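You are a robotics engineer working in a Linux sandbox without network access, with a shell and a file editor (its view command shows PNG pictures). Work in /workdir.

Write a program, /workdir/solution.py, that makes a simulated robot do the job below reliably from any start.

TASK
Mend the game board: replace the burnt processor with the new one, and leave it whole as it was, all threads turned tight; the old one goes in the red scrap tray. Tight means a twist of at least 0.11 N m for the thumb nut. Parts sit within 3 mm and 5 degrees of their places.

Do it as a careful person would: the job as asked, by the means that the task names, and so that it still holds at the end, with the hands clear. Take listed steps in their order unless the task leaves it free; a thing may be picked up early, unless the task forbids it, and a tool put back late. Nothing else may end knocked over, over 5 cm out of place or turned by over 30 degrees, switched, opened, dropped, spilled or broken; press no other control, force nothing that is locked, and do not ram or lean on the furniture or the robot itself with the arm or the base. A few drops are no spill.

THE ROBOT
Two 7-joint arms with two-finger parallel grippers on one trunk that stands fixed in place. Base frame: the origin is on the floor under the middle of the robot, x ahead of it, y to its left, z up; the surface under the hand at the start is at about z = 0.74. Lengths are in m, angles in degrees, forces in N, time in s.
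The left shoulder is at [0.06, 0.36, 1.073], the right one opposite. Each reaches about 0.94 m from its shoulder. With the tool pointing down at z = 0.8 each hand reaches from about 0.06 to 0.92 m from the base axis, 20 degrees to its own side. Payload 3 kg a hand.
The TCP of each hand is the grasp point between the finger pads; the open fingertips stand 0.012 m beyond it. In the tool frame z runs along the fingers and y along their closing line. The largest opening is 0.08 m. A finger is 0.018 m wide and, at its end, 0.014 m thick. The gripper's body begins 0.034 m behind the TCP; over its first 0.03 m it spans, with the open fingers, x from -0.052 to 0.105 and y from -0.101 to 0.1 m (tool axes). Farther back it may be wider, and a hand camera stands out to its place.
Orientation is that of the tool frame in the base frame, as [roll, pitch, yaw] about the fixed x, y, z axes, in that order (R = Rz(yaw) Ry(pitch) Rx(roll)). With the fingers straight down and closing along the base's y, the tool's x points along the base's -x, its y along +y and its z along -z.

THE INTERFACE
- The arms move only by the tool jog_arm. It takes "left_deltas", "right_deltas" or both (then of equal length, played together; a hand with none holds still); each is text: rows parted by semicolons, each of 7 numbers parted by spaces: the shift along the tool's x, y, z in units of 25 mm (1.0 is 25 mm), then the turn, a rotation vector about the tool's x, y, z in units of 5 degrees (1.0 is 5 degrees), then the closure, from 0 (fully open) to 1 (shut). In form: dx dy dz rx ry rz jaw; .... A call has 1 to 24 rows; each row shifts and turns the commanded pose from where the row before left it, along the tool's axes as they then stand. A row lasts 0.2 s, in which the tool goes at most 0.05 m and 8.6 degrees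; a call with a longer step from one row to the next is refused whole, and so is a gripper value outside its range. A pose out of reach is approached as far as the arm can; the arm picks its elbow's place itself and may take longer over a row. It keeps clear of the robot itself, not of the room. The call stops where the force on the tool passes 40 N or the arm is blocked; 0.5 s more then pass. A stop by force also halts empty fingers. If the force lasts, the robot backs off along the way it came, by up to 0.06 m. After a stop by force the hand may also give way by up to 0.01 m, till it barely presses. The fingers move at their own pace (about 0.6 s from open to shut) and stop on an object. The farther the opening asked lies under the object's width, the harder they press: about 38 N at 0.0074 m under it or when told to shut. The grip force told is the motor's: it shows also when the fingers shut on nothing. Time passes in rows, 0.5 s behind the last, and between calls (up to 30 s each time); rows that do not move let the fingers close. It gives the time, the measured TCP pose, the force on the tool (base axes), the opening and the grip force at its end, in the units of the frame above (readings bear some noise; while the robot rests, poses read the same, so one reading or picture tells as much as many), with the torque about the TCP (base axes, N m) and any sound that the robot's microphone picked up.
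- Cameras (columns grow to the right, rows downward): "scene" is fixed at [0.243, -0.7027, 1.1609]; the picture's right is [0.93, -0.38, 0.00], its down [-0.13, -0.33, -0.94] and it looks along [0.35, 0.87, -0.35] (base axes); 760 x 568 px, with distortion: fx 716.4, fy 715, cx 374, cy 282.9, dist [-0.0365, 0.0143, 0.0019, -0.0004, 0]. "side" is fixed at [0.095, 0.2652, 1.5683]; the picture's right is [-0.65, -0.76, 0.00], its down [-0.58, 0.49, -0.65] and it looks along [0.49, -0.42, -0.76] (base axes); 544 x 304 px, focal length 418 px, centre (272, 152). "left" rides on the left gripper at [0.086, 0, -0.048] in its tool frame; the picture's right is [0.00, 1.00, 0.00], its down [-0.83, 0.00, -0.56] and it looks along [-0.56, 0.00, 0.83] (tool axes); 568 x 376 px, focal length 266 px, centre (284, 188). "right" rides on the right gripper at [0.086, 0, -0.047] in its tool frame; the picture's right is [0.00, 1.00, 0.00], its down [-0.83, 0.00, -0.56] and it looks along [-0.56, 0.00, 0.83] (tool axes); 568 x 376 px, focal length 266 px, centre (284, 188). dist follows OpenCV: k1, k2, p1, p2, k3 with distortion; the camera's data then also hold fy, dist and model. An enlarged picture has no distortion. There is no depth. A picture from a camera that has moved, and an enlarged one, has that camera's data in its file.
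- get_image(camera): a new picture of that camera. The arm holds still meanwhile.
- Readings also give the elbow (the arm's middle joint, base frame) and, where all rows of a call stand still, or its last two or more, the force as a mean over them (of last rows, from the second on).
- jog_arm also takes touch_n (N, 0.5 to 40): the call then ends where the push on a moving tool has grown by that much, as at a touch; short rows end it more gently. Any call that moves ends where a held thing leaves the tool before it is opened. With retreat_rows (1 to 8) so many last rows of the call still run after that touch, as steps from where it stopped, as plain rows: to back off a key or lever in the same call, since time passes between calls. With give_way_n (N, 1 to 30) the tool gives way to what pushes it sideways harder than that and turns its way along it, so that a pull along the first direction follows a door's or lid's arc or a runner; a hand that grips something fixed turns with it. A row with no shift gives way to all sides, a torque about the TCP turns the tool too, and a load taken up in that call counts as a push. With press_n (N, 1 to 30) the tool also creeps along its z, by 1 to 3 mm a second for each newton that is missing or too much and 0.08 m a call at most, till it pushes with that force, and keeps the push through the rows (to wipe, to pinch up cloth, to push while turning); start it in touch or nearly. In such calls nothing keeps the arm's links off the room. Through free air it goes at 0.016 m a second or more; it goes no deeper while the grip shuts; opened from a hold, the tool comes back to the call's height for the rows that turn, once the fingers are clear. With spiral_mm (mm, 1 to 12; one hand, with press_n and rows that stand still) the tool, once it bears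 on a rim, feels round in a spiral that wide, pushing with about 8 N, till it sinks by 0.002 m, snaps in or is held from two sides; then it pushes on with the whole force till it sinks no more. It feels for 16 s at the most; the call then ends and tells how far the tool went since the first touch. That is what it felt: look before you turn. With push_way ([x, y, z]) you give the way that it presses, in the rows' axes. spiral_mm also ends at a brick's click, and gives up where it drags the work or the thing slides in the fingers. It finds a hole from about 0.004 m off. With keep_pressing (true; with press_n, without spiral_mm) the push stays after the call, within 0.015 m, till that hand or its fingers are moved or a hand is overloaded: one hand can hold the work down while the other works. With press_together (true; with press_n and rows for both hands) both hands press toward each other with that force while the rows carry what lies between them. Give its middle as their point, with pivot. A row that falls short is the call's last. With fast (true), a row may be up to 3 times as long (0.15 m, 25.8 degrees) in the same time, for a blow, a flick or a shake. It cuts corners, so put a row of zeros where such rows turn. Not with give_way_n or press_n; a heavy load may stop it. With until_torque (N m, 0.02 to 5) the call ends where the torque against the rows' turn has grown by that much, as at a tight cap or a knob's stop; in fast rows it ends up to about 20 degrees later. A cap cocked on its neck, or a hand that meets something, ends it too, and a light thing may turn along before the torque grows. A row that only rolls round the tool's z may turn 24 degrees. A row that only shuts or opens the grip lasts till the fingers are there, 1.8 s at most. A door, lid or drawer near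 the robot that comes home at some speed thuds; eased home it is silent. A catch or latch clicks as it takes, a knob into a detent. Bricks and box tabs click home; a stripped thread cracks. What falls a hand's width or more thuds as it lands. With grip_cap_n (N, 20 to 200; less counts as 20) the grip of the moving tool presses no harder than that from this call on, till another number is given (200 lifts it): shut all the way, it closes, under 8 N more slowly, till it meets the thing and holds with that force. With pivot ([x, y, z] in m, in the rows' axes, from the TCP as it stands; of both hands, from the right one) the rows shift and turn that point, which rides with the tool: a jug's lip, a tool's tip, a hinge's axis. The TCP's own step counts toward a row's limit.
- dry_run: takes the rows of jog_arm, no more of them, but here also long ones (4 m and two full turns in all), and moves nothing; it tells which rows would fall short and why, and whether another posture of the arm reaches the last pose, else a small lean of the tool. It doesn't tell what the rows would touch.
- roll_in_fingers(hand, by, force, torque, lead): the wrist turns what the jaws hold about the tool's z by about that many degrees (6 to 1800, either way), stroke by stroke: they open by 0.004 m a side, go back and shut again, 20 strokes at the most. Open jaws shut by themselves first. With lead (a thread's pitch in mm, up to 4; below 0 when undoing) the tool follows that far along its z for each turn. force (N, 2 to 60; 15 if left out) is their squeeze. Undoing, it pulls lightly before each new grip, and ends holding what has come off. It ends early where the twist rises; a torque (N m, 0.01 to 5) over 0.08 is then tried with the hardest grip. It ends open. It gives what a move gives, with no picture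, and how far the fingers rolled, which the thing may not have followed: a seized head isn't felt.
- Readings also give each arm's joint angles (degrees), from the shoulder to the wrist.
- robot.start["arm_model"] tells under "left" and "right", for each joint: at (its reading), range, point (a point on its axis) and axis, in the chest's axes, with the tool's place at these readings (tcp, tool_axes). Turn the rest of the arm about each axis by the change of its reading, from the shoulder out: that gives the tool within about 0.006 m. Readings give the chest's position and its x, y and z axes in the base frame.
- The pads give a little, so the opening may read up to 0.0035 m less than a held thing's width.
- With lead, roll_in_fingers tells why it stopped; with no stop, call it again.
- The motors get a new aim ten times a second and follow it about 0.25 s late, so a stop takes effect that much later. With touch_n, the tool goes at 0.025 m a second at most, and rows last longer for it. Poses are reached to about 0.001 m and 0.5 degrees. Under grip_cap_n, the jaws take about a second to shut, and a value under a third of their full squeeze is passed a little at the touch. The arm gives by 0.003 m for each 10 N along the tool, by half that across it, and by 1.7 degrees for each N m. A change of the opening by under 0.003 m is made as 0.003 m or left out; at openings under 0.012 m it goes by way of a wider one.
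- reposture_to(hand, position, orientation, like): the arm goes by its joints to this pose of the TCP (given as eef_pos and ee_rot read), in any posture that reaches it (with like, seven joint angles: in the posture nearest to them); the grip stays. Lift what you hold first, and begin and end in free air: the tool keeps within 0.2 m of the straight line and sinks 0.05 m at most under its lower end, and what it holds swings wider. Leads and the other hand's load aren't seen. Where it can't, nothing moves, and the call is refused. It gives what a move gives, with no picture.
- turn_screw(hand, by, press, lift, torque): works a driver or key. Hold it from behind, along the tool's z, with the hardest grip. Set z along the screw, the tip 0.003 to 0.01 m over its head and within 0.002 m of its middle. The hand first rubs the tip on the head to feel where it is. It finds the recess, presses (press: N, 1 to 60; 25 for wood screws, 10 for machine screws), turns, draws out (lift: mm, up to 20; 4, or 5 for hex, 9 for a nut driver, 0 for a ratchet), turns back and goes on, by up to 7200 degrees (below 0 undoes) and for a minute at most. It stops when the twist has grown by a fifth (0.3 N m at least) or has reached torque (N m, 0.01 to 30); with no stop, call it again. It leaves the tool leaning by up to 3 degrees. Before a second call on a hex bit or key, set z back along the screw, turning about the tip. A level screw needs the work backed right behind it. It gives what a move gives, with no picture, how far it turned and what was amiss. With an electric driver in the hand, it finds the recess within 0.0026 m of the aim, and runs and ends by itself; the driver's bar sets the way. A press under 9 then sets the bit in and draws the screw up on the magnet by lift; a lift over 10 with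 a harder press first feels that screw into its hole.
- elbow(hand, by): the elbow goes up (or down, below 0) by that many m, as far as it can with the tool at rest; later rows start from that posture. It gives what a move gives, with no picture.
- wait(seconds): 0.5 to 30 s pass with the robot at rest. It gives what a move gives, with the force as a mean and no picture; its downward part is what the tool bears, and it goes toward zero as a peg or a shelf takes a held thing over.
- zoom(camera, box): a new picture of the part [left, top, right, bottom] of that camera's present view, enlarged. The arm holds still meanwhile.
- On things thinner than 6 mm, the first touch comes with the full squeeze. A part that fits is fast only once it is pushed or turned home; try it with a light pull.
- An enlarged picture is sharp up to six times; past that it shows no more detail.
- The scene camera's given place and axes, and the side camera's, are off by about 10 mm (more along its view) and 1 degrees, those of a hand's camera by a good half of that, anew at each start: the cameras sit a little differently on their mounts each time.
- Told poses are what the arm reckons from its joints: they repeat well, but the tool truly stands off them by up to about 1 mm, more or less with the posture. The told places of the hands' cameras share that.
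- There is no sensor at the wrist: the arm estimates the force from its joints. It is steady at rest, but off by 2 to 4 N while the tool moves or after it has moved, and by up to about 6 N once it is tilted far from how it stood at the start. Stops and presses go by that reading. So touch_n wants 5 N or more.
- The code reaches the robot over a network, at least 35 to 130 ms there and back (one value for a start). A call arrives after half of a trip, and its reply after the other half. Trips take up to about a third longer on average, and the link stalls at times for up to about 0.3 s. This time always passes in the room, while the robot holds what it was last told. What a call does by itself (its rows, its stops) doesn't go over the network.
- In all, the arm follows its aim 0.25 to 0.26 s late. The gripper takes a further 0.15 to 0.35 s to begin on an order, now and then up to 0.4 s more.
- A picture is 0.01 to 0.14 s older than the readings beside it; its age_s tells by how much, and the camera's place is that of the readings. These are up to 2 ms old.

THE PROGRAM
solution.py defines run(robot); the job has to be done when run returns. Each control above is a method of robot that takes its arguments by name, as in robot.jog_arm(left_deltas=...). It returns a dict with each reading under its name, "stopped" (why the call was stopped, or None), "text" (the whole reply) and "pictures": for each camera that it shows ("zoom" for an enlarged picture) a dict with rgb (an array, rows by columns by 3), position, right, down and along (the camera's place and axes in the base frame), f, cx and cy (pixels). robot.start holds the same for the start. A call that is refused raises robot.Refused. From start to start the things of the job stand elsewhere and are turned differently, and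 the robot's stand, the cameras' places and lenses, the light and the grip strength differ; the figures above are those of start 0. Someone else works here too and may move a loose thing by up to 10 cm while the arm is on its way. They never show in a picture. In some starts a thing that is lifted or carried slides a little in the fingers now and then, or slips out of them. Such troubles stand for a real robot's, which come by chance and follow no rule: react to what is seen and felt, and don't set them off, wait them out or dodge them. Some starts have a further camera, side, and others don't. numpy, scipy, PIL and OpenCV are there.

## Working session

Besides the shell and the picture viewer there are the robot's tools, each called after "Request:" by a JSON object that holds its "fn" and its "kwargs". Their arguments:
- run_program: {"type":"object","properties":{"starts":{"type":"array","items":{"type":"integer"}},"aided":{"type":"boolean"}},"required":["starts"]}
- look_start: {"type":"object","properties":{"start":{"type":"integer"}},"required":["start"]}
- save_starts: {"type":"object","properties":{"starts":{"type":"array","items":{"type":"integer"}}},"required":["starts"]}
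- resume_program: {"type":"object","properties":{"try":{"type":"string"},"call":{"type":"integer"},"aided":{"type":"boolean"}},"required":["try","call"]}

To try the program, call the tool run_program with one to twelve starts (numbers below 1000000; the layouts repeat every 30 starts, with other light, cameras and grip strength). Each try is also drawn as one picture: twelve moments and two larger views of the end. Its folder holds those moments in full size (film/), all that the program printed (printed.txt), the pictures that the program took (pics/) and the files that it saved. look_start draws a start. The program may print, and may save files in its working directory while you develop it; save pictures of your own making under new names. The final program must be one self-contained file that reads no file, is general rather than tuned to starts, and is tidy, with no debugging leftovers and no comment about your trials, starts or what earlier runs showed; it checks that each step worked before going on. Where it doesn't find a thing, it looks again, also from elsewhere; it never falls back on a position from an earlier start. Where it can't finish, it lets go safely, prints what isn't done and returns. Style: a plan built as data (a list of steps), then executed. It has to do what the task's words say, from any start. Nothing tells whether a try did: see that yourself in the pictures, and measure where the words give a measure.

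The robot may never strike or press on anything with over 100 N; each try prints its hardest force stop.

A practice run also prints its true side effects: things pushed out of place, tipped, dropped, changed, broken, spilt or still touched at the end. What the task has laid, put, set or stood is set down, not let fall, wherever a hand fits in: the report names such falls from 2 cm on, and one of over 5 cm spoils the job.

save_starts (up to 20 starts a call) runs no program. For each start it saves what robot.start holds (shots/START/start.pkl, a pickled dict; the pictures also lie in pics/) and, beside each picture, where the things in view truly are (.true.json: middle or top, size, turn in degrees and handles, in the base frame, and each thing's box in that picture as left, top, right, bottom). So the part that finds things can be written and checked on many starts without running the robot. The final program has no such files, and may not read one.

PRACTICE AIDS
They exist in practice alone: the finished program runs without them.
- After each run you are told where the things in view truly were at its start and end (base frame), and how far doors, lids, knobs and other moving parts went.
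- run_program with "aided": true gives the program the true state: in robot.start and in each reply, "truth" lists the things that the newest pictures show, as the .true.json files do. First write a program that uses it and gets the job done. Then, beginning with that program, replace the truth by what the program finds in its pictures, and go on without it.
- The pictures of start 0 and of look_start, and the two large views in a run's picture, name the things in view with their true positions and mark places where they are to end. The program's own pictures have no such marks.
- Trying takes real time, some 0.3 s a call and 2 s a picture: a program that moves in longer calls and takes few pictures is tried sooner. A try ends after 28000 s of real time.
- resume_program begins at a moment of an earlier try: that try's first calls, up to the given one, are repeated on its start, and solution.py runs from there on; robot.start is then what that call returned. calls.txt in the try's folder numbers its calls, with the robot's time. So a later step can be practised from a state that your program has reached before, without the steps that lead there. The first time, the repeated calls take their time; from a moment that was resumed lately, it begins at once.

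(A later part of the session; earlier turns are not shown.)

```bash
cd /workdir; cat src/20_vision.py
```

```text
# --------------------------------------------------------------------------
# Vision
# --------------------------------------------------------------------------

def slack(xy, z, tilt, yaw):
    """How far a fit may move a part (mm and degrees, one sigma)."""
    return np.r_[np.array([xy, xy, z]) * MM, np.radians([tilt, tilt, yaw])]


LEVEL = slack(20, 0.01, 0.01, 20)
LOOSE = slack(20, 20, 20, 20)
MOUNT_SLACK = slack(6, 6, 0.7, 0.7)


def camera_axes(picture):
    return Rotation.from_matrix(np.column_stack([picture[k] for k in ("right", "down", "along")]))


class View:
    """A hand camera's picture, anchored on the tool's reading and corrected for the camera's mount."""

    def __init__(self, picture, tcp, offset, mount):
        self.rgb = np.asarray(picture["rgb"], np.float32)
        self.blurred = {}
        self.f = float(picture["f"])
        self.centre = np.array([picture["cx"], picture["cy"]]) - 0.5
        axes = camera_axes(picture)
        self.told = pose_of(tcp + axes.apply(offset), axes.as_rotvec())
        self.mount = mount

    @property
    def pose(self):
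        return self.told @ self.mount

    def reds(self):
        """The same view with all that is reddish in plain red, and the rest in black."""
        view = copy.copy(self)
        smooth = cv2.GaussianBlur(self.rgb, (0, 0), 1)
        view.rgb = (smooth[..., :1] > 1.08 * smooth[..., 1:2] + 4) * np.float32([255, 0, 0])
        view.blurred = {}
        return view

    def project(self, points):
        """Pixels and depths of points in the base frame."""
        local = apply(np.linalg.inv(self.pose), points)
        depth = np.maximum(local[..., 2], 1e-3)
        return self.centre + self.f * local[..., :2] / depth[..., None], depth

    def shows(self, pixels, margin=1):
        rows, columns = self.rgb.shape[:2]
        return ((pixels >= margin) & (pixels <= (columns - 1 - margin, rows - 1 - margin))).all(-1)

    def colours(self, pixels, blur=1):
        if blur not in self.blurred:
            self.blurred[blur] = cv2.GaussianBlur(self.rgb, (0, 0), 0.8 * blur)
        pixels = np.clip(pixels, -9, 9999).astype(np.float32)
        return cv2.remap(self.blurred[blur], pixels[..., 0], pixels[..., 1], cv2.INTER_LINEAR,
                         borderMode=cv2.BORDER_REPLICATE)

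    def from_above(self, centre, half, z, cell):
        """The level plane at z as a map (rows along x, columns along y), and what is seen of it."""
        count = 2 * math.ceil(half / cell) + 1
        steps = ((np.arange(2 * count) + 0.5) / 2 - count / 2) * cell
        x, y = np.meshgrid(centre[0] + steps, centre[1] + steps, indexing="ij")
        pixels, _ = self.project(np.dstack([x, y, np.full_like(x, z)]))
        colours = cv2.resize(self.colours(pixels), (count, count), interpolation=cv2.INTER_AREA)
        return colours, self.shows(pixels)[::2, ::2]

    def match(self, shape, pose, span):
        """Look across each edge of the shape, span metres each way, for that edge in the picture."""
        camera = self.pose
        shown, steps, _ = shape.seen_from(camera[:3, 3], pose)
        points, tones = apply(pose, shape.points[shown]), shape.tones[shown]
        pixels, depth = self.project(points)
        normal = unit((self.project(points + steps)[0] - pixels)[:, ::-1] * (-1, 1))
        pitch = self.f / depth
        reach = np.clip(span * pitch, 1.5, 30)
        stride = 0.5 if reach.max() < 8 else 1.0
        count = math.ceil(reach.max() / stride) + 2
        offsets = np.arange(-count, count + 1) * stride
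        blur = max(1, round(np.median(reach) / 3.5))
        strip = self.colours(pixels[:, None] + offsets[:, None] * normal[:, None], blur)
        fall = (strip[:, :-2] - strip[:, 2:]) * blur / (2 * stride)
        strength = np.where(tones.any(1)[:, None], (fall * tones[:, None]).sum(2), np.linalg.norm(fall, axis=2))
        before, here, after = strength[:, :-2], strength[:, 1:-1], strength[:, 2:]
        ratio = offsets[2:-2] / reach[:, None]
        peaks = (here >= before) & (here > after) & (here > 2.5) & (np.abs(ratio) <= 1)
        merit = peaks * np.sqrt(np.maximum(here, 0)) * (1.01 - 0.7 * ratio ** 2)
        best = np.arange(len(points)), merit.argmax(1)
        bend = np.minimum(before[best] - 2 * here[best] + after[best], -1e-6)
        miss = offsets[2:-2][best[1]] + stride * 0.5 * (before[best] - after[best]) / bend
        seen = self.shows(pixels, 2)
        found = seen & (merit[best] > 0) & ~(shape.fine[shown] & (span > 1.6 * MM))
        slope = np.c_[normal, -((pixels - self.centre) * normal).sum(1) / self.f] * pitch[:, None]
        local = apply(np.linalg.inv(camera), points)
        push = slope @ camera[:3, :3].T @ pose[:3, :3]
        motion = np.c_[push, np.cross(shape.points[shown], push), -slope, -np.cross(local, slope)]
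        return Match(seen, found, np.where(found, miss, 0.0), reach, pitch, motion)


@dataclass
class Match:
    """Per edge point: how the picture's edge lies against the model's."""
    seen: np.ndarray
    found: np.ndarray
    miss: np.ndarray      # pixels
    reach: np.ndarray     # pixels
    pitch: np.ndarray     # pixels per metre
    motion: np.ndarray    # pixels per motion of the part (6) and of the camera (6)


def fit(shape, pose, views, free=LEVEL, spans=(3, 2, 1.2, 0.7, 0.5), calibrate=False):
    """Move the shape onto its edges.  Returns its pose and the share of edges that agree.

    With calibrate, the mount of the views' camera is fitted too.
    """
    start = pose
    stiffness = 1 / np.r_[free, MOUNT_SLACK if calibrate else np.full(6, 1e-7)] ** 2
    for span in spans:
        matches = [view.match(shape, pose, span * MM) for view in views]
        motion = np.vstack([m.motion[m.found] for m in matches])
        miss = np.concatenate([m.miss[m.found] for m in matches])
        limit = np.concatenate([m.reach[m.found] for m in matches])
        drift = np.r_[twist_of(between(start, pose)), twist_of(views[0].mount) * calibrate]
        step = np.zeros(12)
        for tighten in (1.0, 0.7, 0.5, 0.4):
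            weight = 1 / (1 + ((miss - motion @ step) / (tighten * limit)) ** 2) ** 2 / limit ** 2
            step = np.linalg.solve(motion.T @ (weight[:, None] * motion) + np.diag(stiffness),
                                   motion.T @ (weight * miss) - stiffness * drift)
        pose = pose @ pose_of(step[:3], step[3:6])
        if calibrate:
            for view in views:
                view.mount = view.mount @ pose_of(step[6:9], step[9:])
    return pose, agreement(shape, pose, views)


def agreement(shape, pose, views):
    """Share of the shape's edges that the pictures show where the pose puts them."""
    good = seen = 0
    for view in views:
        m = view.match(shape, pose, 1.0 * MM)
        good += (m.found & (np.abs(m.miss) < np.maximum(0.6, 0.3 * MM * m.pitch))).sum()
        seen += max(m.seen.sum(), 0.4 * len(m.seen))
    return good / seen


def edge_layers(colours, seen, tone):
    """Two maps that hold the direction of the edges of one tone, whatever their contrast."""
    shades = colours @ tone.astype(np.float32) if tone.any() else colours
    x, y = (np.atleast_3d(cv2.Sobel(shades, cv2.CV_32F, i, 1 - i, ksize=3)) / -8 for i in (0, 1))
    size = np.sqrt((x ** 2 + y ** 2).sum(2, keepdims=True) + 6)
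    x, y = x * seen / size, y * seen / size
    layers = (x[..., 0], y[..., 0]) if tone.any() else ((x ** 2 - y ** 2).sum(2), 2 * (x * y).sum(2))
    return [cv2.GaussianBlur(layer, (0, 0), 0.7) for layer in layers]


def search(shape, view, centre, radius, turns, cell):
    """Scores and poses of the shape, the likeliest first.

    Each of the turns, a pose of the shape about the centre, is shifted over the level plane up to radius.
    """
    colours, seen = view.from_above(centre, radius + shape.radius + 4 * cell, centre[2], cell)
    colours = cv2.GaussianBlur(colours, (0, 0), 0.7)
    seen = cv2.erode(seen.astype(np.float32), np.ones((3, 3), np.uint8))[..., None]
    tones, kinds = np.unique(shape.tones, axis=0, return_inverse=True)
    layers = np.array([layer for tone in tones for layer in edge_layers(colours, seen, tone)])
    side = len(colours)
    padded = (fft.next_fast_len(side, real=True),) * 2
    spectra = fft.rfft2(layers, padded)
    shifts = (np.arange(side) - side // 2) * cell
    inside = np.hypot(shifts[:, None], shifts) <= radius
    lens = view.pose[:3, 3] - centre
    peaks = []
    for turn in turns:
        shown, steps, worth = shape.seen_from(lens, turn)
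        sights = apply(turn, shape.points[shown]) - lens + [0 * steps, steps]
        here, ahead = lens[:2] - sights[..., :2] * lens[2] / sights[..., 2:]
        (row, column), (x, y) = np.round(here / cell).astype(int).T, unit((ahead - here)[:, ::-1] * (1, -1)).T
        signed, layer = shape.tones[shown].any(1), 2 * kinds.ravel()[shown]
        stencil, weight = np.zeros((len(layers), *padded), np.float32), worth / math.sqrt(worth.sum() * shape.usual)
        np.add.at(stencil, (layer, row, column), np.where(signed, x, x * x - y * y) * weight)
        np.add.at(stencil, (layer + 1, row, column), np.where(signed, y, 2 * x * y) * weight)
        score = inside * fft.irfft2((spectra * fft.rfft2(stencil).conj()).sum(0), padded)[:side, :side]
        tops = np.argwhere((score == cv2.dilate(score, np.ones((7, 7)))) & (score > max(0.1, 0.6 * score.max())))
        peaks += [(score[i, j], pose_at(*centre + np.array([shifts[i], shifts[j], 0])) @ turn) for i, j in tops]
    return sorted(peaks, key=lambda peak: -peak[0])


def distinct(shape, peaks, count, degrees=180):
    """The first few of the scored poses that differ in place, or by that much in their turn."""
    def alike(first, second):
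        turn = between(first, second)
        return (math.dist(shape.middle(first), shape.middle(second)) < 0.3 * shape.radius + 4 * MM
                and max(tilt_of(turn), abs(wrapped(yaw_of(turn), shape.period or 1))) <= degrees)

    kept = []
    for score, pose in peaks[:3000]:
        if len(kept) < count and not any(alike(pose, other) for _, other in kept):
            kept.append((score, pose))
    return kept


def spins(shape, cell):
    count = max(1, round(math.radians(shape.period) * shape.radius / (2.5 * cell)))
    return np.arange(count) * shape.period / count


def search_level(shape, view, centre, radius, foot, yaws=None, count=4):
    """The likeliest poses of an upright shape whose foot is at that height."""
    turns = [pose_at(z=-shape.face, yaw=yaw) for yaw in (spins(shape, shape.cell) if yaws is None else yaws)]
    return distinct(shape, search(shape, view, np.r_[centre, foot + shape.face], radius, turns, shape.cell), count)


def search_any_way(shape, view, centre, radius, cell):
    """Like search, for a shape that lies any way up with its middle about as high as the centre."""
    turns = [pose_of(0, (tilt * math.cos(way), tilt * math.sin(way), 0)) @ pose_at(z=-shape.height / 2, yaw=yaw)
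             for tilt in np.linspace(0, math.pi, 9)
             for way in np.linspace(0, 2 * math.pi, max(1, round(16 * math.sin(tilt))), endpoint=False)
             for yaw in spins(shape, cell)]
    return search(shape, view, centre, radius, turns, cell)


def evidence(shape, pose, view):
    """How much of the shape the view bears out, allowing for a small error in the camera's place."""
    pose, share = fit(shape, pose, [view], slack(1.5, 1.5, 1.5, 1.5), (2, 1.2, 0.8, 0.5))
    return max(0.0, share - 1 / 3) * 1.5 * shape.seen_from(view.pose[:3, 3], pose)[2].sum() / shape.usual


def guesses(shape, view, centres, radius, count):
    """Support and poses of a shape that lies any way up near one of the centres, the best first."""
    cell = max(shape.cell, min(shape.radius / 17, radius / 13))
    peaks = [peak for centre in centres for peak in search_any_way(shape, view, centre, radius, cell)]
    peaks.sort(key=lambda peak: -peak[0])
    peaks = [peak for face_up in (True, False)
             for peak in distinct(shape, [peak for peak in peaks if (peak[1][2, 2] > 0.1) == face_up], count // 2, 20)]
    spans = [k * cell / MM for k in (3, 2.5, 2, 1.5, 1)] + [1, 0.7]
    poses = [fit(shape, pose, [view], LOOSE, spans)[0] for _, pose in peaks]
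    return sorted(((evidence(shape, pose, view), pose) for pose in poses), key=lambda guess: -guess[0])


def look_alikes(shape, pose):
    """Poses that are easily mistaken for this one: a fin or an edge further on, turned, or upside down."""
    steps = np.diag([4.85 * MM, 4 * MM, 6 * MM, 0.2, 0.2, 0])[:5]
    changes = [(shape.height, pose_of(step[:3], step[3:])) for step in (*steps, *-steps)]
    changes += [(shape.height / 2, pose_at(yaw=yaw) @ pitched(flip))
                for yaw in range(0, shape.period or 1, 90) for flip in (0, 180)]
    return [pose @ pose_at(z=z) @ change @ pose_at(z=-z) for z, change in changes]


def agreed(shape, poses, views):
    """Support and pose of the shape as all the views together show it, starting from these poses."""
    best = -1.0, None
    for _ in range(6):
        poses = [fit(shape, pose, views, LOOSE, (5, 4, 3, 2, 1.4, 1, 0.7))[0] for pose in poses]
        found = max(((np.mean([evidence(shape, pose, view) for view in views]), pose) for pose in poses),
                    key=lambda guess: guess[0])
        if found[0] < best[0] + 0.01:
            break
        best, poses = found, look_alikes(shape, found[1])
    return best


def find(shape, view, centre, radius, foot, free=LEVEL, yaws=None, count=4):
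    """Poses of the upright shape near centre, each with its share of agreeing edges, the best first."""
    spans = [k * shape.cell / MM for k in (2.5, 2, 1.4, 1)] + [1.2, 0.8]
    candidates = search_level(shape, view, centre, radius, foot, yaws, count)
    fits = [fit(shape, pose, [view], free, spans) for score, pose in candidates
            if score > max(0.24, 0.7 * candidates[0][0])]
    return sorted(fits, key=lambda found: -found[1])


def colour_at(view, pose, points):
    """The median colour at points (mm) of a thing."""
    pixels, _ = view.project(apply(pose, np.array(points) * MM))
    return np.median(view.colours(pixels[None])[0], axis=0) + 1


def bare_mat(view, centre, half, cell, mat=None):
    """A map of where nothing lies on the mat, and the mat's hue."""
    colours, seen = view.from_above(centre, half, TABLE_Z, cell)
    light = np.log(colours + 8)
    hue = np.dstack([light[..., 0] - light[..., 1], light[..., 2] - light[..., 1]])
    relief = cv2.morphologyEx(light.mean(2), cv2.MORPH_GRADIENT, np.ones((3, 3), np.uint8))
    plain = seen & (relief < 0.2)
    if mat is None:
        mat = np.median(hue[plain], axis=0)
    return plain & (np.linalg.norm(hue - mat, axis=2) < 0.14), mat
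```

```bash
cd /workdir; cat src/25_boxes.py src/30_arm.py src/35_parts.py
```

```text
# --------------------------------------------------------------------------
# Room for the hand.  A box is the matrix that maps the cube from -1 to 1 onto
# it.  The hand's frame is kept upright: in the identity the fingers point
# down and close along y, with the camera on the -x side.
# --------------------------------------------------------------------------

def boxes(*rows):
    """Boxes from rows of length, breadth, bottom, top, x and y, in millimetres."""
    return np.array([pose_at(x * MM, y * MM, (low + high) / 2 * MM) @ np.diag([*np.array([dx, dy, high - low]) * MM / 2, 1])
                     for dx, dy, low, high, x, y in rows])


BENCH_BOX = pose_at(z=TABLE_Z) @ boxes((4000, 4000, -500, 0, 0, 0))
LEAFLET_BOX = pitched(35) @ boxes((100, 600, 0, 330, 50, 0))
BOARD_BOXES = boxes((150, 230, 0, 14, 0, -20), (150, 3, 0, 17, 0, 94), (150, 3, 0, 17, 0, -134),
                    (38, 38, 0, 20, 0, 0), (82, 36, 0, 17, 9, -82), (9, 30, 0, 23, -48, -86),
                    (23, 9, 0, 25, -15, -116), (23, 9, 0, 25, 32, -116), (66, 15, 0, 16, 1, 64),
                    *[(4, 4, 0, 73, *stud) for stud in STUDS])
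TRAY_BOXES = boxes((96, 100, 0, 4, 0, 0), (3, 100, 0, 16, -47, 0), (3, 100, 0, 16, 47, 0), (96, 3, 0, 16, 0, -49),
                   (96, 3, 0, 16, 0, 49), (6, 76, 0, 30, 49, 0))
PAD_BOX = boxes((22, 22, 0, 12, 0, 0))
BODY_BOXES = boxes((40, 202, 34, 55, 0, 0), (62, 202, 55, 105, 0, 0), (23, 90, 43, 80, 41.5, 0),
                   (37, 90, 42, 90, -93.5, 0), (50, 60, 55, 100, -55, 0), (90, 90, 105, 300, 0, 0))


def hand_boxes(shut, opening):
    """The hand, with all that its fingers sweep between two widths."""
    sweep = (opening - shut) / 2 / MM
    fingers = [(18, sweep + thick, low, high, 0, side * (shut / MM + sweep + thick) / 2)
               for thick, low, high in ((15, -12, -2), (20, -2, 10), (27, 10, 34)) for side in (-1, 1)]
    return np.concatenate([boxes(*fingers), BODY_BOXES])


def gaps(first, second):
    """About how far each of the first boxes is from each of the second; below 0 they overlap."""
    first, second = np.broadcast_arrays(first[:, None, :3], second[None, :, :3])
    edges = np.concatenate([first[..., :3], second[..., :3]], -1).swapaxes(-1, -2)
    crossed = np.cross(edges[..., [0, 0, 0, 1, 1, 1, 2, 2, 2], :], edges[..., [3, 4, 5] * 3, :])
    axes = unit(np.concatenate([edges, crossed], -2))
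    gap = np.abs(axes @ (first - second)[..., 3:])[..., 0] - np.abs(axes @ edges.swapaxes(-1, -2)).sum(-1)
    return np.where(np.linalg.norm(axes, axis=-1) > 0.99, gap, -1).max(-1)


def crowding(moving, standing):
    """A cost that grows as the moving boxes come nearer than 3 mm to the standing ones."""
    return 0.3 * (np.maximum(0, 3 - gaps(moving, standing).min(0) / MM) ** 2).sum()


def lowest(some_boxes):
    return (some_boxes[:, 2, 3] - np.abs(some_boxes[:, 2, :3]).sum(1)).min()


# --------------------------------------------------------------------------
# One arm and its camera
# --------------------------------------------------------------------------

TO_TOOL = np.array([-1.0, 1.0, -1.0])
REACH = 0.765               # level distance from the shoulder within which the hand works well
WRIST = (-192.0, 88.0)      # usable range of the wrist's roll
STUD_TOP = TABLE_Z + 73 * MM
CLEAR_Z = STUD_TOP + 14 * MM    # fingers and loads pass over everything at this height
GRIP_N = 28
TOUCH_N = 6
ROLL_ROW = 23.9


def as_text(rows):
    return "; ".join(" ".join("%.5f" % value for value in row) for row in rows)


class Arm:
    def __init__(self, robot, side):
        self.robot, self.side = robot, side
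        self.sign = 1 if side == "left" else -1
        self.shoulder = np.array([0.06, 0.36 * self.sign])
        self.read(robot.start)
        self.aim = self.pose
        self.jaw = min(1.0, max(0.0, 1 - self.width / 0.08))
        self.load = None
        picture = robot.start["pictures"][side]
        self.offset = camera_axes(picture).inv().apply(picture["position"] - self.pose[:3, 3])
        self.mount = np.eye(4)
        self.calibrated = False

    def read(self, reply):
        turn = Rotation.from_euler("xyz", reply[self.side + "_ee_rot"], degrees=True)
        self.pose = pose_of(reply[self.side + "_eef_pos"], turn.as_rotvec()) @ np.diag([*TO_TOOL, 1])
        self.width = reply[self.side + "_width"]
        self.squeeze = reply[self.side + "_grasp_force"]
        self.time = reply["time"]
        self.joint7 = reply[self.side + "_joint angles"][6]

    # ---- where the hand can go

    def distance(self, pose):
        return np.linalg.norm(pose[:2, 3] - self.shoulder)

    def bearing(self, pose):
        x, y = pose[:2, 3] - self.shoulder
        return math.degrees(math.atan2(y, x))

    def wrist_for(self, pose):
        """About the wrist's roll that this hand pose takes."""
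        middle = sum(WRIST) / 2
        return middle + wrapped(self.sign * (yaw_of(pose) - self.bearing(pose)) - middle)

    def can_face(self, pose):
        return WRIST[0] <= self.wrist_for(pose) <= WRIST[1]

    def with_wrist(self, pose, wrist):
        """The upright hand pose at that place that has the wrist at that roll."""
        return pose_at(*pose[:3, 3], self.bearing(pose) + self.sign * wrist)

    def within_reach(self, pose):
        """The pose, drawn in toward the shoulder as far as it needs to be."""
        drawn = pose.copy()
        drawn[:2, 3] += (self.shoulder - pose[:2, 3]) * max(0.0, 1 - (REACH + 0.015) / self.distance(pose))
        return drawn

    def swing(self, target):
        """The roll to make first, where the short way round to the target would run the wrist into its stop."""
        present = self.joint7 + wrapped(self.wrist_for(self.aim) - self.joint7)
        swing = self.sign * (self.wrist_for(target) - present) + self.bearing(target) - self.bearing(self.aim)
        return swing if abs(swing) > 70 else 0.0

    def reaches(self, target):
        if not self.can_face(target):
            return False
        if tilt_of(target) < 5:
            return True
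        swing, over = self.swing(target), self.over(target)
        corners = [self.aim @ pose_at(yaw=swing), upright(over), over, target]
        rows = self.roll_rows(swing, 90) + [row for leg in zip(corners, corners[1:]) for row in self.path_rows(*leg, [0.5, 1])]
        return "every row is in reach" in self.robot.dry_run(**{self.side + "_deltas": as_text(rows)})["text"]

    def hang(self, pose):
        """How far the hand and its load reach below the TCP."""
        shapes = [hand_boxes(self.width, self.width)] + ([self.load.hold @ self.load.box] if self.load else [])
        return pose[2, 3] - lowest(pose @ np.concatenate(shapes))

    def over(self, pose):
        """The pose, raised as far as it takes to pass over everything."""
        return at_height(pose, max(pose[2, 3], CLEAR_Z + max(self.hang(pose), self.hang(upright(pose)))))

    # ---- moving

    def row(self, shift=(0, 0, 0), turn=(0, 0, 0), jaw=None):
        return [*(TO_TOOL * shift / 0.025), *(TO_TOOL * np.degrees(turn) / 5), self.jaw if jaw is None else jaw]

    def roll_rows(self, degrees, most=ROLL_ROW, jaw=None):
        count = math.ceil(abs(degrees) / most - 1e-6)
        return [self.row(turn=(0, 0, math.radians(degrees) / count), jaw=jaw) for _ in range(count)]

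    def path_rows(self, start, end, fractions):
        turn = twist_of(between(start, end))[3:]
        rows = []
        for done, reached in zip([0.0, *fractions], fractions):
            axes = start[:3, :3] @ Rotation.from_rotvec(turn * done).as_matrix()
            rows.append(self.row(axes.T @ (end - start)[:3, 3] * (reached - done), turn * (reached - done)))
        return rows

    def play(self, rows, **options):
        """Run the rows.  Returns why they stopped early, if they did."""
        for first in range(0, len(rows), 24):
            batch = rows[first:first + 24]
            reply = self.robot.jog_arm(**{self.side + "_deltas": as_text(batch)}, **options)
            self.read(reply)
            self.jaw = batch[-1][6]
            for row in batch:
                self.aim = self.aim @ pose_of(TO_TOOL * row[:3] * 0.025, np.radians(TO_TOOL * row[3:6] * 5))
            short = "out of reach" in reply["text"]
            if reply["stopped"] or short or "press_n" in options:
                self.aim = self.pose
            if self.load and ("left the tool" in (reply["stopped"] or "") or not self.holds(self.load)):
                raise Trouble("the %s slipped out of the hand" % self.unload("loose").name)
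            if short:
                raise Trouble("a pose is out of the %s arm's reach" % self.side)
            if reply["stopped"]:
                return reply["stopped"]
        return None

    def move(self, target, swing=0.0):
        """Go through free air in a straight line, easing in and out."""
        if np.linalg.norm((self.aim - self.pose)[:3, 3]) > 3 * MM:
            self.aim = self.pose
        start = self.aim @ pose_at(yaw=swing)
        change = twist_of(between(start, target))
        stride = 0.025 if self.load else 0.045
        count = math.ceil(1e-6 + math.pi / 2 * max(np.linalg.norm(change[:3]) / stride,
                                                   math.degrees(np.linalg.norm(change[3:])) / 8.4))
        fractions = (1 - np.cos(np.arange(1, count + 1) * math.pi / count)) / 2
        if self.play(self.roll_rows(swing) + self.path_rows(start, target, fractions)):
            raise Trouble("the %s arm was stopped on its way" % self.side)

    def rise(self, height=0.0):
        """Get the hand upright and above everything."""
        if tilt_of(self.aim) > 60:
            self.move(self.aim @ pose_at(z=0.05))
            self.move(upright(self.aim @ pose_at(z=0.15)))
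        height = max(height, self.over(self.aim)[2, 3])
        if self.aim[2, 3] < height - 2 * MM:
            self.move(at_height(self.aim, height))
        if tilt_of(self.aim) > 5:
            self.move(upright(self.aim))

    def travel(self, target):
        """Go to the target by a way that passes over everything."""
        over = self.over(target)
        self.rise(over[2, 3])
        level = upright(over) if tilt_of(target) > 5 else over
        self.move(level, self.swing(level))
        if level is not over:
            self.move(over)
        if over[2, 3] > target[2, 3] + 1e-6:
            self.move(target)

    def settle(self, target):
        """Go to the target and take out what the arm is then still off by."""
        self.move(target)
        for allowed in np.linspace(0.3, 0.65, 8) * MM:
            error = (target - self.pose)[:3, 3]
            if math.hypot(*error[:2]) < allowed and abs(error[2]) < 0.7 * MM:
                break
            self.play([self.row(0.5 * self.aim[:3, :3].T @ error)])

    def feel(self, *legs, way=UP, touch=TOUCH_N):
        """Go with or against the way through (height, step) legs.  Tells whether something was met."""
        rows, start = [], way @ self.pose[:3, 3]
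        height = start
        for goal, step in legs:
            count = round(abs(goal - height) / step)
            if (goal - height) * (legs[-1][0] - start) > 0 and count:
                rows += [self.row(way @ self.aim[:3, :3] * (goal - height) / count)] * count
                height = goal
        return bool(rows and self.play(rows, touch_n=touch))

    # ---- gripping

    def open(self, width):
        self.play([self.row(jaw=1 - width / 0.08)])

    def shut(self):
        self.play([self.row(jaw=1.0)], grip_cap_n=GRIP_N)

    def holds(self, part):
        return self.squeeze > 5 and -4 * MM < self.width - part.width < 3.5 * MM

    def take_load(self, part, hold):
        self.load, part.hold, part.place = part, hold, "hand"

    def unload(self, place):
        part, self.load = self.load, None
        part.pose, part.place = self.pose @ part.hold, place
        return part

    # ---- looking

    def look(self):
        self.play([self.row()])
        picture = self.robot.get_image(camera=self.side)["pictures"][self.side]
        return View(picture, self.pose[:3, 3], self.offset, self.mount)

    def zoom(self, view, points):
        """An enlarged picture of these points in the view just taken."""
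        rows, columns = view.rgb.shape[:2]
        pixels, _ = view.project(points)
        low, high = pixels.min(0) - 8, pixels.max(0) + 8
        half = np.clip(max((high - low) / (columns, rows)), 1 / 6, 1) * np.array([columns, rows]) / 2
        middle = np.clip((low + high) / 2, half, (columns, rows) - half)
        box = [int(value) for value in (*(middle - half), *(middle + half))]
        picture = self.robot.zoom(camera=self.side, box=box)["pictures"]["zoom"]
        return View(picture, self.pose[:3, 3], self.offset, self.mount)


# --------------------------------------------------------------------------
# The parts, and the ways to hold them
# --------------------------------------------------------------------------

PITCH = 0.7 * MM
THREAD = 4 * MM             # a seated nut rises this far before it is free
LEAN = (-26.0, 48.0)        # how far the hand can pitch with its fingertips on the mat
FLOORS = {"mat": TABLE_Z, "scrap": TABLE_Z + 4 * MM, "spares": TABLE_Z + 12 * MM}


@dataclass(eq=False)
class Part:
    name: str
    shape: Shape
    seat: np.ndarray            # its place, in the board's frame
    width: float
    grip: float                 # height of the TCP over its foot when held
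    opening: float
    place: str = "seat"         # seat, hand, one of FLOORS, or loose: anywhere and any way up
    pose: np.ndarray = None     # where it was last seen or let go
    hold: np.ndarray = None     # its pose in the hand
    nudge: float = 0.0          # correction to the grip in the seat, learnt from misses
    tried: list = field(default_factory=list)       # grasps that did not lead on

    @property
    def box(self):
        return boxes((self.width / MM, self.width / MM, 0, self.shape.height / MM, 0, 0))

    def sits(self, pose, board):
        """Whether the part is in its seat when it has this pose."""
        error = between(board @ self.seat, pose)
        if self.shape is NUT:
            return math.hypot(*error[:2, 3]) < 2 * MM and abs(error[2, 3]) < THREAD - 0.8 * MM and tilt_of(error) < 8
        return (np.linalg.norm(error[:3, 3]) < 2.2 * MM and tilt_of(error) < 3
                and abs(wrapped(yaw_of(error), self.shape.period)) < 3)

    def held_plainly(self, hold):
        """Whether the part is held the way that it goes into its seat."""
        return (tilt_of(hold) < 3 and np.linalg.norm(hold[:3, 3] + self.grip * UP) < 2.5 * MM
                and (self.shape is NUT or abs(wrapped(yaw_of(hold), 180)) < 10))

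    def way_down(self, hold):
        """The hand's pitch for setting the part down, and the tilt that the part then has.

        A square part that is nearly upside down is laid flat that way, to be turned over by the two hands.
        """
        pitch = math.degrees(math.atan2(hold[0, 2], hold[2, 2]))
        wanted = 180 if self.shape is not NUT and abs(pitch) > 135 else 0
        lean = float(np.clip(wrapped(wanted - pitch), *LEAN))
        return lean, abs(wrapped(pitch + lean))

    def effort(self, hold):
        """A cost for what it takes to get the part from this hold to standing upright on the mat."""
        lean, tilt = self.way_down(hold)
        if tilt > 179:
            return 6 + abs(lean) / 20
        falls_back = tilt > (110 if self.shape is NUT else 92)
        return abs(lean) / 60 + min(tilt / 12, 2.5 + tilt / 60) + 5 * falls_back

    def grasps(self):
        """Every way to straddle the part: a cost for how poor the grip is, the hand's pose and the opening."""
        half_z = self.shape.height / 2
        half_x = 1.5 * MM if self.shape is NUT else self.width / 2
        middle, deepest = self.pose @ pose_at(z=half_z), self.grip - half_z
        if self.shape is NUT:
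            yaws = math.degrees(math.atan2(middle[2, 1], middle[2, 0])) + np.arange(0, 360, 15)
        else:
            yaws = np.arange(0, 360, 90)
        for yaw, pitch in itertools.product(yaws, range(0, 360, 6)):
            if tilt_of(middle @ pose_at(yaw=yaw) @ pitched(pitch)) > LEAN[1] + 1:
                continue
            sine, cosine = math.sin(math.radians(pitch)), math.cos(math.radians(pitch))
            top = 1 / max(abs(sine) / half_x, abs(cosine) / half_z) + 12 * MM
            rises = {deepest, max(deepest, top - 7 * MM), max(deepest, top - 4.2 * MM)}
            for rise, side, opening in itertools.product(rises, (0, -1, 1), (self.opening, self.width + 7 * MM)):
                along = side * max(0.0, half_x - 9 * MM) * math.copysign(1, cosine)
                hand = middle @ pose_at(yaw=yaw) @ pose_at(x=along) @ pitched(pitch) @ pose_at(side * 5.5 * MM, 0, rise)
                yield (rise - deepest) / (8 * MM) + 0.4 * abs(side) + 0.6 * (opening < self.opening), hand, opening


def make_parts():
    def part(name, shape, seat, width, grip, opening, place="seat"):
        return Part(name, shape, pose_at(*np.array(seat) * MM), width * MM, grip * MM, opening * MM, place)

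    parts = [
        part("first nut", NUT, (*STUDS[0], 66), 17, 14, 28),
        part("second nut", NUT, (*STUDS[1], 66), 17, 14, 28),
        part("fan guard", GUARD, (0, 0, 60), 50, 13.6, 64),
        part("fan", FAN, (0, 0, 45), 50, 16, 64),
        part("heat sink", SINK, (0, 0, 25), 50, 19, 64),
        part("burnt processor", PROCESSOR, (0, 0, 17), 27.5, 15.4, 40),
        part("new processor", PROCESSOR, (0, 0, 17), 27.5, 15.4, 40, "spares"),
    ]
    return {part.name: part for part in parts}


def turned_like(shape, pose, model):
    """Of the poses in which the shape looks the same, the one turned most like the model."""
    gap = yaw_of(between(pose, model))
    return pose @ pose_at(yaw=gap - wrapped(gap, shape.period) if shape.period else gap)


def right_colour(part, view, pose):
    """Tells the burnt processor from the new one, where its lid shows."""
    if part.shape is not PROCESSOR or tilt_of(pose) > 45:
        return True
    red, _, blue = colour_at(view, pose, [(x, y, 8) for x, y in ((-11, 6), (-11, 11), (11, 11), (11, -11))])
    return (red > 1.35 * blue) == (part.name == "burnt processor")


def tray_kind(view, pose):
    red, green, blue = colour_at(view, pose, [(x, y, 4) for x in (-27, 27) for y in (-27, 0, 27)])
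    if green < 0.56 * red and 0.7 * green < blue < 0.57 * red:
        return "scrap"
    return "spares" if green < 0.88 * red and blue > green else None
```

```bash
cd /workdir; cat src/40_bench.py
```

```text
# --------------------------------------------------------------------------
# The bench: where everything is
# --------------------------------------------------------------------------

def honeycomb(pitch, radius):
    """Points of a hexagonal grid round the origin, the nearest first."""
    grid = [pitch * np.array([i + j / 2, j * 0.866]) for i, j in itertools.product(range(-4, 5), repeat=2)]
    return sorted((point for point in grid if math.hypot(*point) < radius), key=lambda point: math.hypot(*point))


def cube(centre, half):
    return centre + half * np.array(list(itertools.product((-1, 1), (-1, 1), (-0.5, 0.5))))


TILES = honeycomb(0.05, 0.105)
VANTAGES = [(np.zeros(2), wrist) for wrist in (30, -90, -170)] + [(shift, 30) for shift in honeycomb(0.19, 0.2)[1:]]


class Bench:
    def __init__(self, robot):
        self.robot = robot
        self.arms = [Arm(robot, "left"), Arm(robot, "right")]
        self.active = None
        self.parts = make_parts()
        self.board = None
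        self.trays = {}
        self.mat = None         # its hue
        self.free = None        # places on it, and the room round each

    # ---- the arms

    @property
    def time(self):
        return max(arm.time for arm in self.arms)

    def rest(self, arm):
        """Put the hand beyond the reach of the other one."""
        arm.travel(pose_at(0.58, 0.52 * arm.sign, 1.0))

    def use(self, arm):
        """Make that arm the working one, with the other out of its way."""
        if arm is not self.active:
            for other in self.arms:
                if other is not arm and self.active in (None, other):
                    self.rest(other)
            self.active = arm
        return arm

    def arm_for(self, *poses):
        return min(self.arms, key=lambda arm: max(arm.distance(pose) for pose in poses))

    def ready(self, arm):
        self.use(arm)
        if not arm.calibrated:
            self.calibrate(arm)
        return arm

    def calibrate(self, arm):
        """Learn how the camera sits on the hand from four views round the board."""
        self.see_board(arm)
        views, poses = [], []
        for wrist, height in ((65, 0.15), (-20, 0.19), (-105, 0.15), (-185, 0.19)):
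            place = arm.within_reach(raised(self.board @ pose_at(y=-0.015), height))
            arm.travel(arm.with_wrist(place, wrist))
            views.append(arm.look())
            yaws = yaw_of(self.board) + np.array([-3, 0, 3])
            found = find(BOARD, views[-1], self.board[:2, 3], 0.03, TABLE_Z, slack(20, 20, 1, 20), yaws)
            if not found or found[0][1] < 0.3:
                raise Trouble("lost sight of the board")
            poses.append(found[0][0])
        terms = np.vstack([np.c_[np.eye(3)[:, :2], -view.pose[:3, :3]] for view in views])
        seen = np.concatenate([pose[:3, 3] - (0, 0, TABLE_Z) for pose in poses])
        x, y, *shift = np.linalg.lstsq(terms, seen, rcond=None)[0]
        for view in views:
            view.mount = arm.mount @ pose_at(*shift)
        spans = (3, 2, 1.5, 1.2, 1, 0.7, 0.5, 0.5)
        board, _ = fit(BOARD, pose_at(x, y, TABLE_Z, yaw_of(poses[1])), views, LEVEL, spans, calibrate=True)
        if min(agreement(BOARD, board, [view]) for view in views) < 0.33:
            raise Trouble("the views of the board disagree")
        self.board, arm.mount, arm.calibrated = board, views[0].mount, True

    # ---- the board, the trays and the mat

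    def survey(self, arms):
        """Views of the whole bench from high up, one after another."""
        for x, y in ((0.38, 0.14), (0.54, 0.28), (0.54, 0.0), (0.40, 0.40)):
            for arm in arms:
                self.use(arm).travel(pose_at(x, y * arm.sign, 1.04))
                yield arm.look()

    def find_board(self):
        for view in self.survey([self.active] if self.active else self.arms):
            found = find(BOARD, view, view.pose[:2, 3] + (0.25, 0), 0.36, TABLE_Z, slack(20, 20, 1, 20))
            if found and found[0][1] > 0.4:
                self.board = pose_at(*found[0][0][:2, 3], TABLE_Z, yaw_of(found[0][0]))
                return
        raise Trouble("the board is nowhere to be seen")

    def track_board(self, view):
        """Follow the board in this view.  Tells whether it was seen."""
        free = slack(20, 0.7, 0.15, 20) if self.active.calibrated else slack(20, 20, 1, 20)
        found = find(BOARD, view, self.board[:2, 3], 0.13, TABLE_Z, free)
        if not found or found[0][1] < 0.33:
            return False
        pose, _ = fit(BOARD, found[0][0], [view], free, (0.7, 0.5))
        height = pose[2, 3] if self.active.calibrated else TABLE_Z
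        self.board = at_height(upright(pose), np.clip(height, TABLE_Z - MM, TABLE_Z + MM))
        return True

    def see_board(self, arm):
        """Look at the board from right above it, and return that view."""
        for _ in range(4):
            place = arm.within_reach(raised(self.board, 0.135))
            arm.travel(place if arm.can_face(place) else arm.with_wrist(place, 70))
            view, before = arm.look(), self.board
            if not self.track_board(view):
                self.find_board()
            elif apart(before, self.board) < 0.015:
                return view
        raise Trouble("the board can't be made out")

    def spot_tray(self, view, kind, centre, radius):
        for score, pose in search_level(TRAY, view.reds(), centre, radius, TABLE_Z, count=8):
            if score > 0.45 and tray_kind(view, pose) == kind:
                self.trays[kind] = pose_at(*pose[:3, 3], wrapped(yaw_of(pose), 90))
                return True
        return False

    def tray(self, kind):
        """Where that tray stands; it is looked for if that isn't known."""
        if kind in self.trays:
            return self.trays[kind]
        for arm in self.arms if kind == "scrap" else self.arms[::-1]:
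            for view in self.survey([arm]):
                if self.spot_tray(view, kind, view.pose[:2, 3] + (0.25, 0), 0.4):
                    return self.trays[kind]
        raise Trouble("the %s tray is nowhere to be seen" % kind)

    def map_mat(self):
        """Find bare places on the mat, before and beside the board, that both arms reach."""
        arm = self.ready(self.arm_for(self.board))
        cell, centre, bare = 5 * MM, self.board[:2, 3] - (0.1, 0), False
        for side in (0, 0.14, -0.14):
            arm.travel(arm.within_reach(pose_at(max(0.34, centre[0] - 0.12), centre[1] + side, 1.0)))
            seen, self.mat = bare_mat(arm.look(), centre, 0.32, cell, self.mat)
            bare = bare | seen
            room = cv2.distanceTransform(np.pad(bare, 1).astype(np.uint8), cv2.DIST_L2, 5)[1:-1:2, 1:-1:2] * cell
            spots, room = centre + (2 * np.argwhere(room > 0.04) - len(bare) // 2) * cell, room[room > 0.04]
            good = (np.linalg.norm(spots - self.board[:2, 3], axis=1) > 0.16) & (spots[:, 0] < self.board[0, 3] + 0.02)
            for other in self.arms:
                good &= np.linalg.norm(spots - other.shoulder, axis=1) < 0.72
            self.free = spots[good], room[good]
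            if good.sum() > 350:
                return
        if good.sum() < 60:
            raise Trouble("there is no room on the mat")

    def others(self, part):
        """The other parts whose place is known, each with its pose."""
        return [(other, self.board @ other.seat if other.place == "seat" else other.pose)
                for other in self.parts.values() if other is not part and (other.place == "seat" or other.pose is not None)]

    def standing(self, part):
        """Boxes round all that is known to stand on the bench, but for this part."""
        things = [self.board @ BOARD_BOXES] + [pose @ other.box for other, pose in self.others(part)]
        things += [tray @ TRAY_BOXES for tray in self.trays.values()]
        return np.concatenate(things + ([self.trays["spares"] @ PAD_BOX] if "spares" in self.trays else []))

    def free_spot(self, part, wanted):
        """A place on the bare mat near the board, with the wanted room round it if that can be had."""
        spots, room = self.free
        posts = np.array([pose_at(*spot, TABLE_Z) for spot in spots]) @ boxes((1, 1, 0, 80, 0, 0))
        room = np.minimum(room, gaps(posts, self.standing(part)).min(1))
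        from_stack = np.linalg.norm(spots - self.board[:2, 3], axis=1)
        cost = from_stack - 3 * np.minimum(room, wanted) + 30 * (np.maximum(0, 0.052 - room) + np.maximum(0, 0.16 - from_stack))
        return pose_at(*spots[cost.argmin()], TABLE_Z, yaw_of(self.board))

    # ---- parts that stand where they were put

    def locate(self, arm, part):
        """See where the part is now."""
        if part.place == "seat":
            found = self.see_seated(arm, part)
        else:
            found = part.place in FLOORS and self.see_standing(arm, part)
        if not found:
            self.trace(arm, part)

    def see_seated(self, arm, part):
        view = self.see_board(arm)
        part.pose = seat = self.board @ part.seat
        if part.shape is NUT:
            close = arm.zoom(view, apply(raised(seat, 2 * MM), NUT.points))
            pose, share = max((fit(NUT, raised(seat, rise * MM), [close], slack(0.05, 5, 0.1, 0.1), (1.5, 1, 0.7, 0.5))
                               for rise in (0, 2, 4)), key=lambda found: found[1])
            part.pose = at_height(seat, pose[2, 3])
            return share > 0.5 and pose[2, 3] > seat[2, 3] - 1.5 * MM
        pose = self.examine(arm, view, part, seat, slack(1.5, 1, 1, 2))
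        if pose is None or not part.sits(pose, self.board):
            return False
        part.pose = at_height(upright(pose), seat[2, 3])
        return True

    def see_standing(self, arm, part):
        foot, back = FLOORS[part.place], 0.0
        for _ in range(4):
            arm.travel(arm.within_reach(pose_at(part.pose[0, 3] - back, part.pose[1, 3], foot + 0.105)))
            pose = self.spot(arm, arm.look(), part, foot)
            if pose is None and back:
                break
            if pose is None:
                back = 0.1
                continue
            right_below, part.pose, back = not back and apart(pose, part.pose) < 0.03, pose, 0.0
            if right_below:
                return True
        return False

    def spot(self, arm, view, part, foot):
        """Search the view for the part, standing upright at that height."""
        found = [pose for pose, share in find(part.shape, view, part.pose[:2, 3], 0.13, foot)
                 if share > 0.25 and all(apart(pose, other) > 0.015 for _, other in self.others(part))]
        for pose in found[:2]:
            pose = self.examine(arm, view, part, pose, slack(20, 0.7, 0.3, 20))
            if pose is not None and abs(pose[2, 3] - foot) < 2.5 * MM:
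                return turned_like(part.shape, upright(pose), part.pose)
        return None

    def examine(self, arm, view, part, pose, free):
        """Fit the part closely in an enlarged picture.  Returns its pose, or None if it isn't there."""
        close = arm.zoom(view, apply(pose, part.shape.points))
        pose, share = fit(part.shape, pose, [close], free, (2, 1.4, 1, 0.7, 0.5, 0.4))
        return pose if share > 0.55 and right_colour(part, close, pose) else None

    # ---- parts that may lie anywhere, any way up

    def trace(self, arm, part):
        """Search round the part's last place for it."""
        part.place = "loose"
        self.see_board(arm)
        known = [other.shape.middle(pose) for other, pose in self.others(part)]

        def possible(pose):
            middle = part.shape.middle(pose)
            return middle[2] > TABLE_Z - 8 * MM and all(math.dist(middle, other) > 8 * MM for other in known)

        for lead in self.leads(arm, part, possible):
            pose = self.inspect(arm, part, lead)
            if pose is not None and possible(pose):
                part.pose = turned_like(part.shape, pose, part.pose)
                part.place = "seat" if part.sits(pose, self.board) else "loose"
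                return
            known.append(part.shape.middle(lead))
        raise Trouble("the %s is nowhere to be seen" % part.name)

    def leads(self, arm, part, possible):
        """Poses in which something like the part shows, from one vantage after another."""
        shape = part.shape
        for shift, wrist in VANTAGES:
            centre = part.pose[:2, 3] + shift
            place = arm.with_wrist(pose_at(*centre, 0.95), wrist) @ pose_at(x=-0.04)
            if not 0.25 < place[0, 3] < self.board[0, 3] + 0.1 + 0.2 * (not shift.any()):
                continue
            arm.travel(arm.within_reach(place))
            view, found = arm.look(), [(0.0, None)]
            for tile in centre + TILES:
                middle = np.r_[tile, TABLE_Z + 0.02]
                if not view.shows(view.project(middle)[0]) or bare_mat(view, tile, 0.04, 3 * MM, self.mat)[0].mean() > 0.99:
                    continue
                sight = middle - view.pose[:3, 3]
                centres = [middle + sight * rise / sight[2] for rise in (-0.01, 0.012, 0.034, 0.056)]
                centres = centres[:2] + [high for high in centres[2:] if math.dist(high[:2], self.board[:2, 3]) < 0.07]
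                close = arm.zoom(view, cube(middle, 0.03 + shape.radius))
                found += [guess for guess in guesses(shape, close, centres, 0.032, 30) if possible(guess[1])][:1]
                if found[-1][0] > 0.5:
                    break
            for support, pose in sorted(found, key=lambda guess: -guess[0])[:2]:
                if support > 0.12 and possible(pose):
                    yield pose

    def inspect(self, arm, part, lead):
        """Look at a lead from three sides.  Returns the part's pose, or None if it isn't the part."""
        shape, middle = part.shape, part.shape.middle(lead)
        views, poses = [], [lead]
        for wrist in (60, -60, -180):
            arm.travel(arm.with_wrist(arm.within_reach(pose_at(*middle[:2], max(0.85, middle[2] + 0.095))), wrist))
            views.append(arm.zoom(arm.look(), cube(middle, shape.radius + 0.012)))
            poses += [pose for _, pose in guesses(shape, views[-1], [middle], 0.012 + 0.2 * shape.radius, 12)[:3]]
        support, pose = agreed(shape, poses, views)
        return pose if support > 0.28 and sum(right_colour(part, view, pose) for view in views) > 1 else None
```

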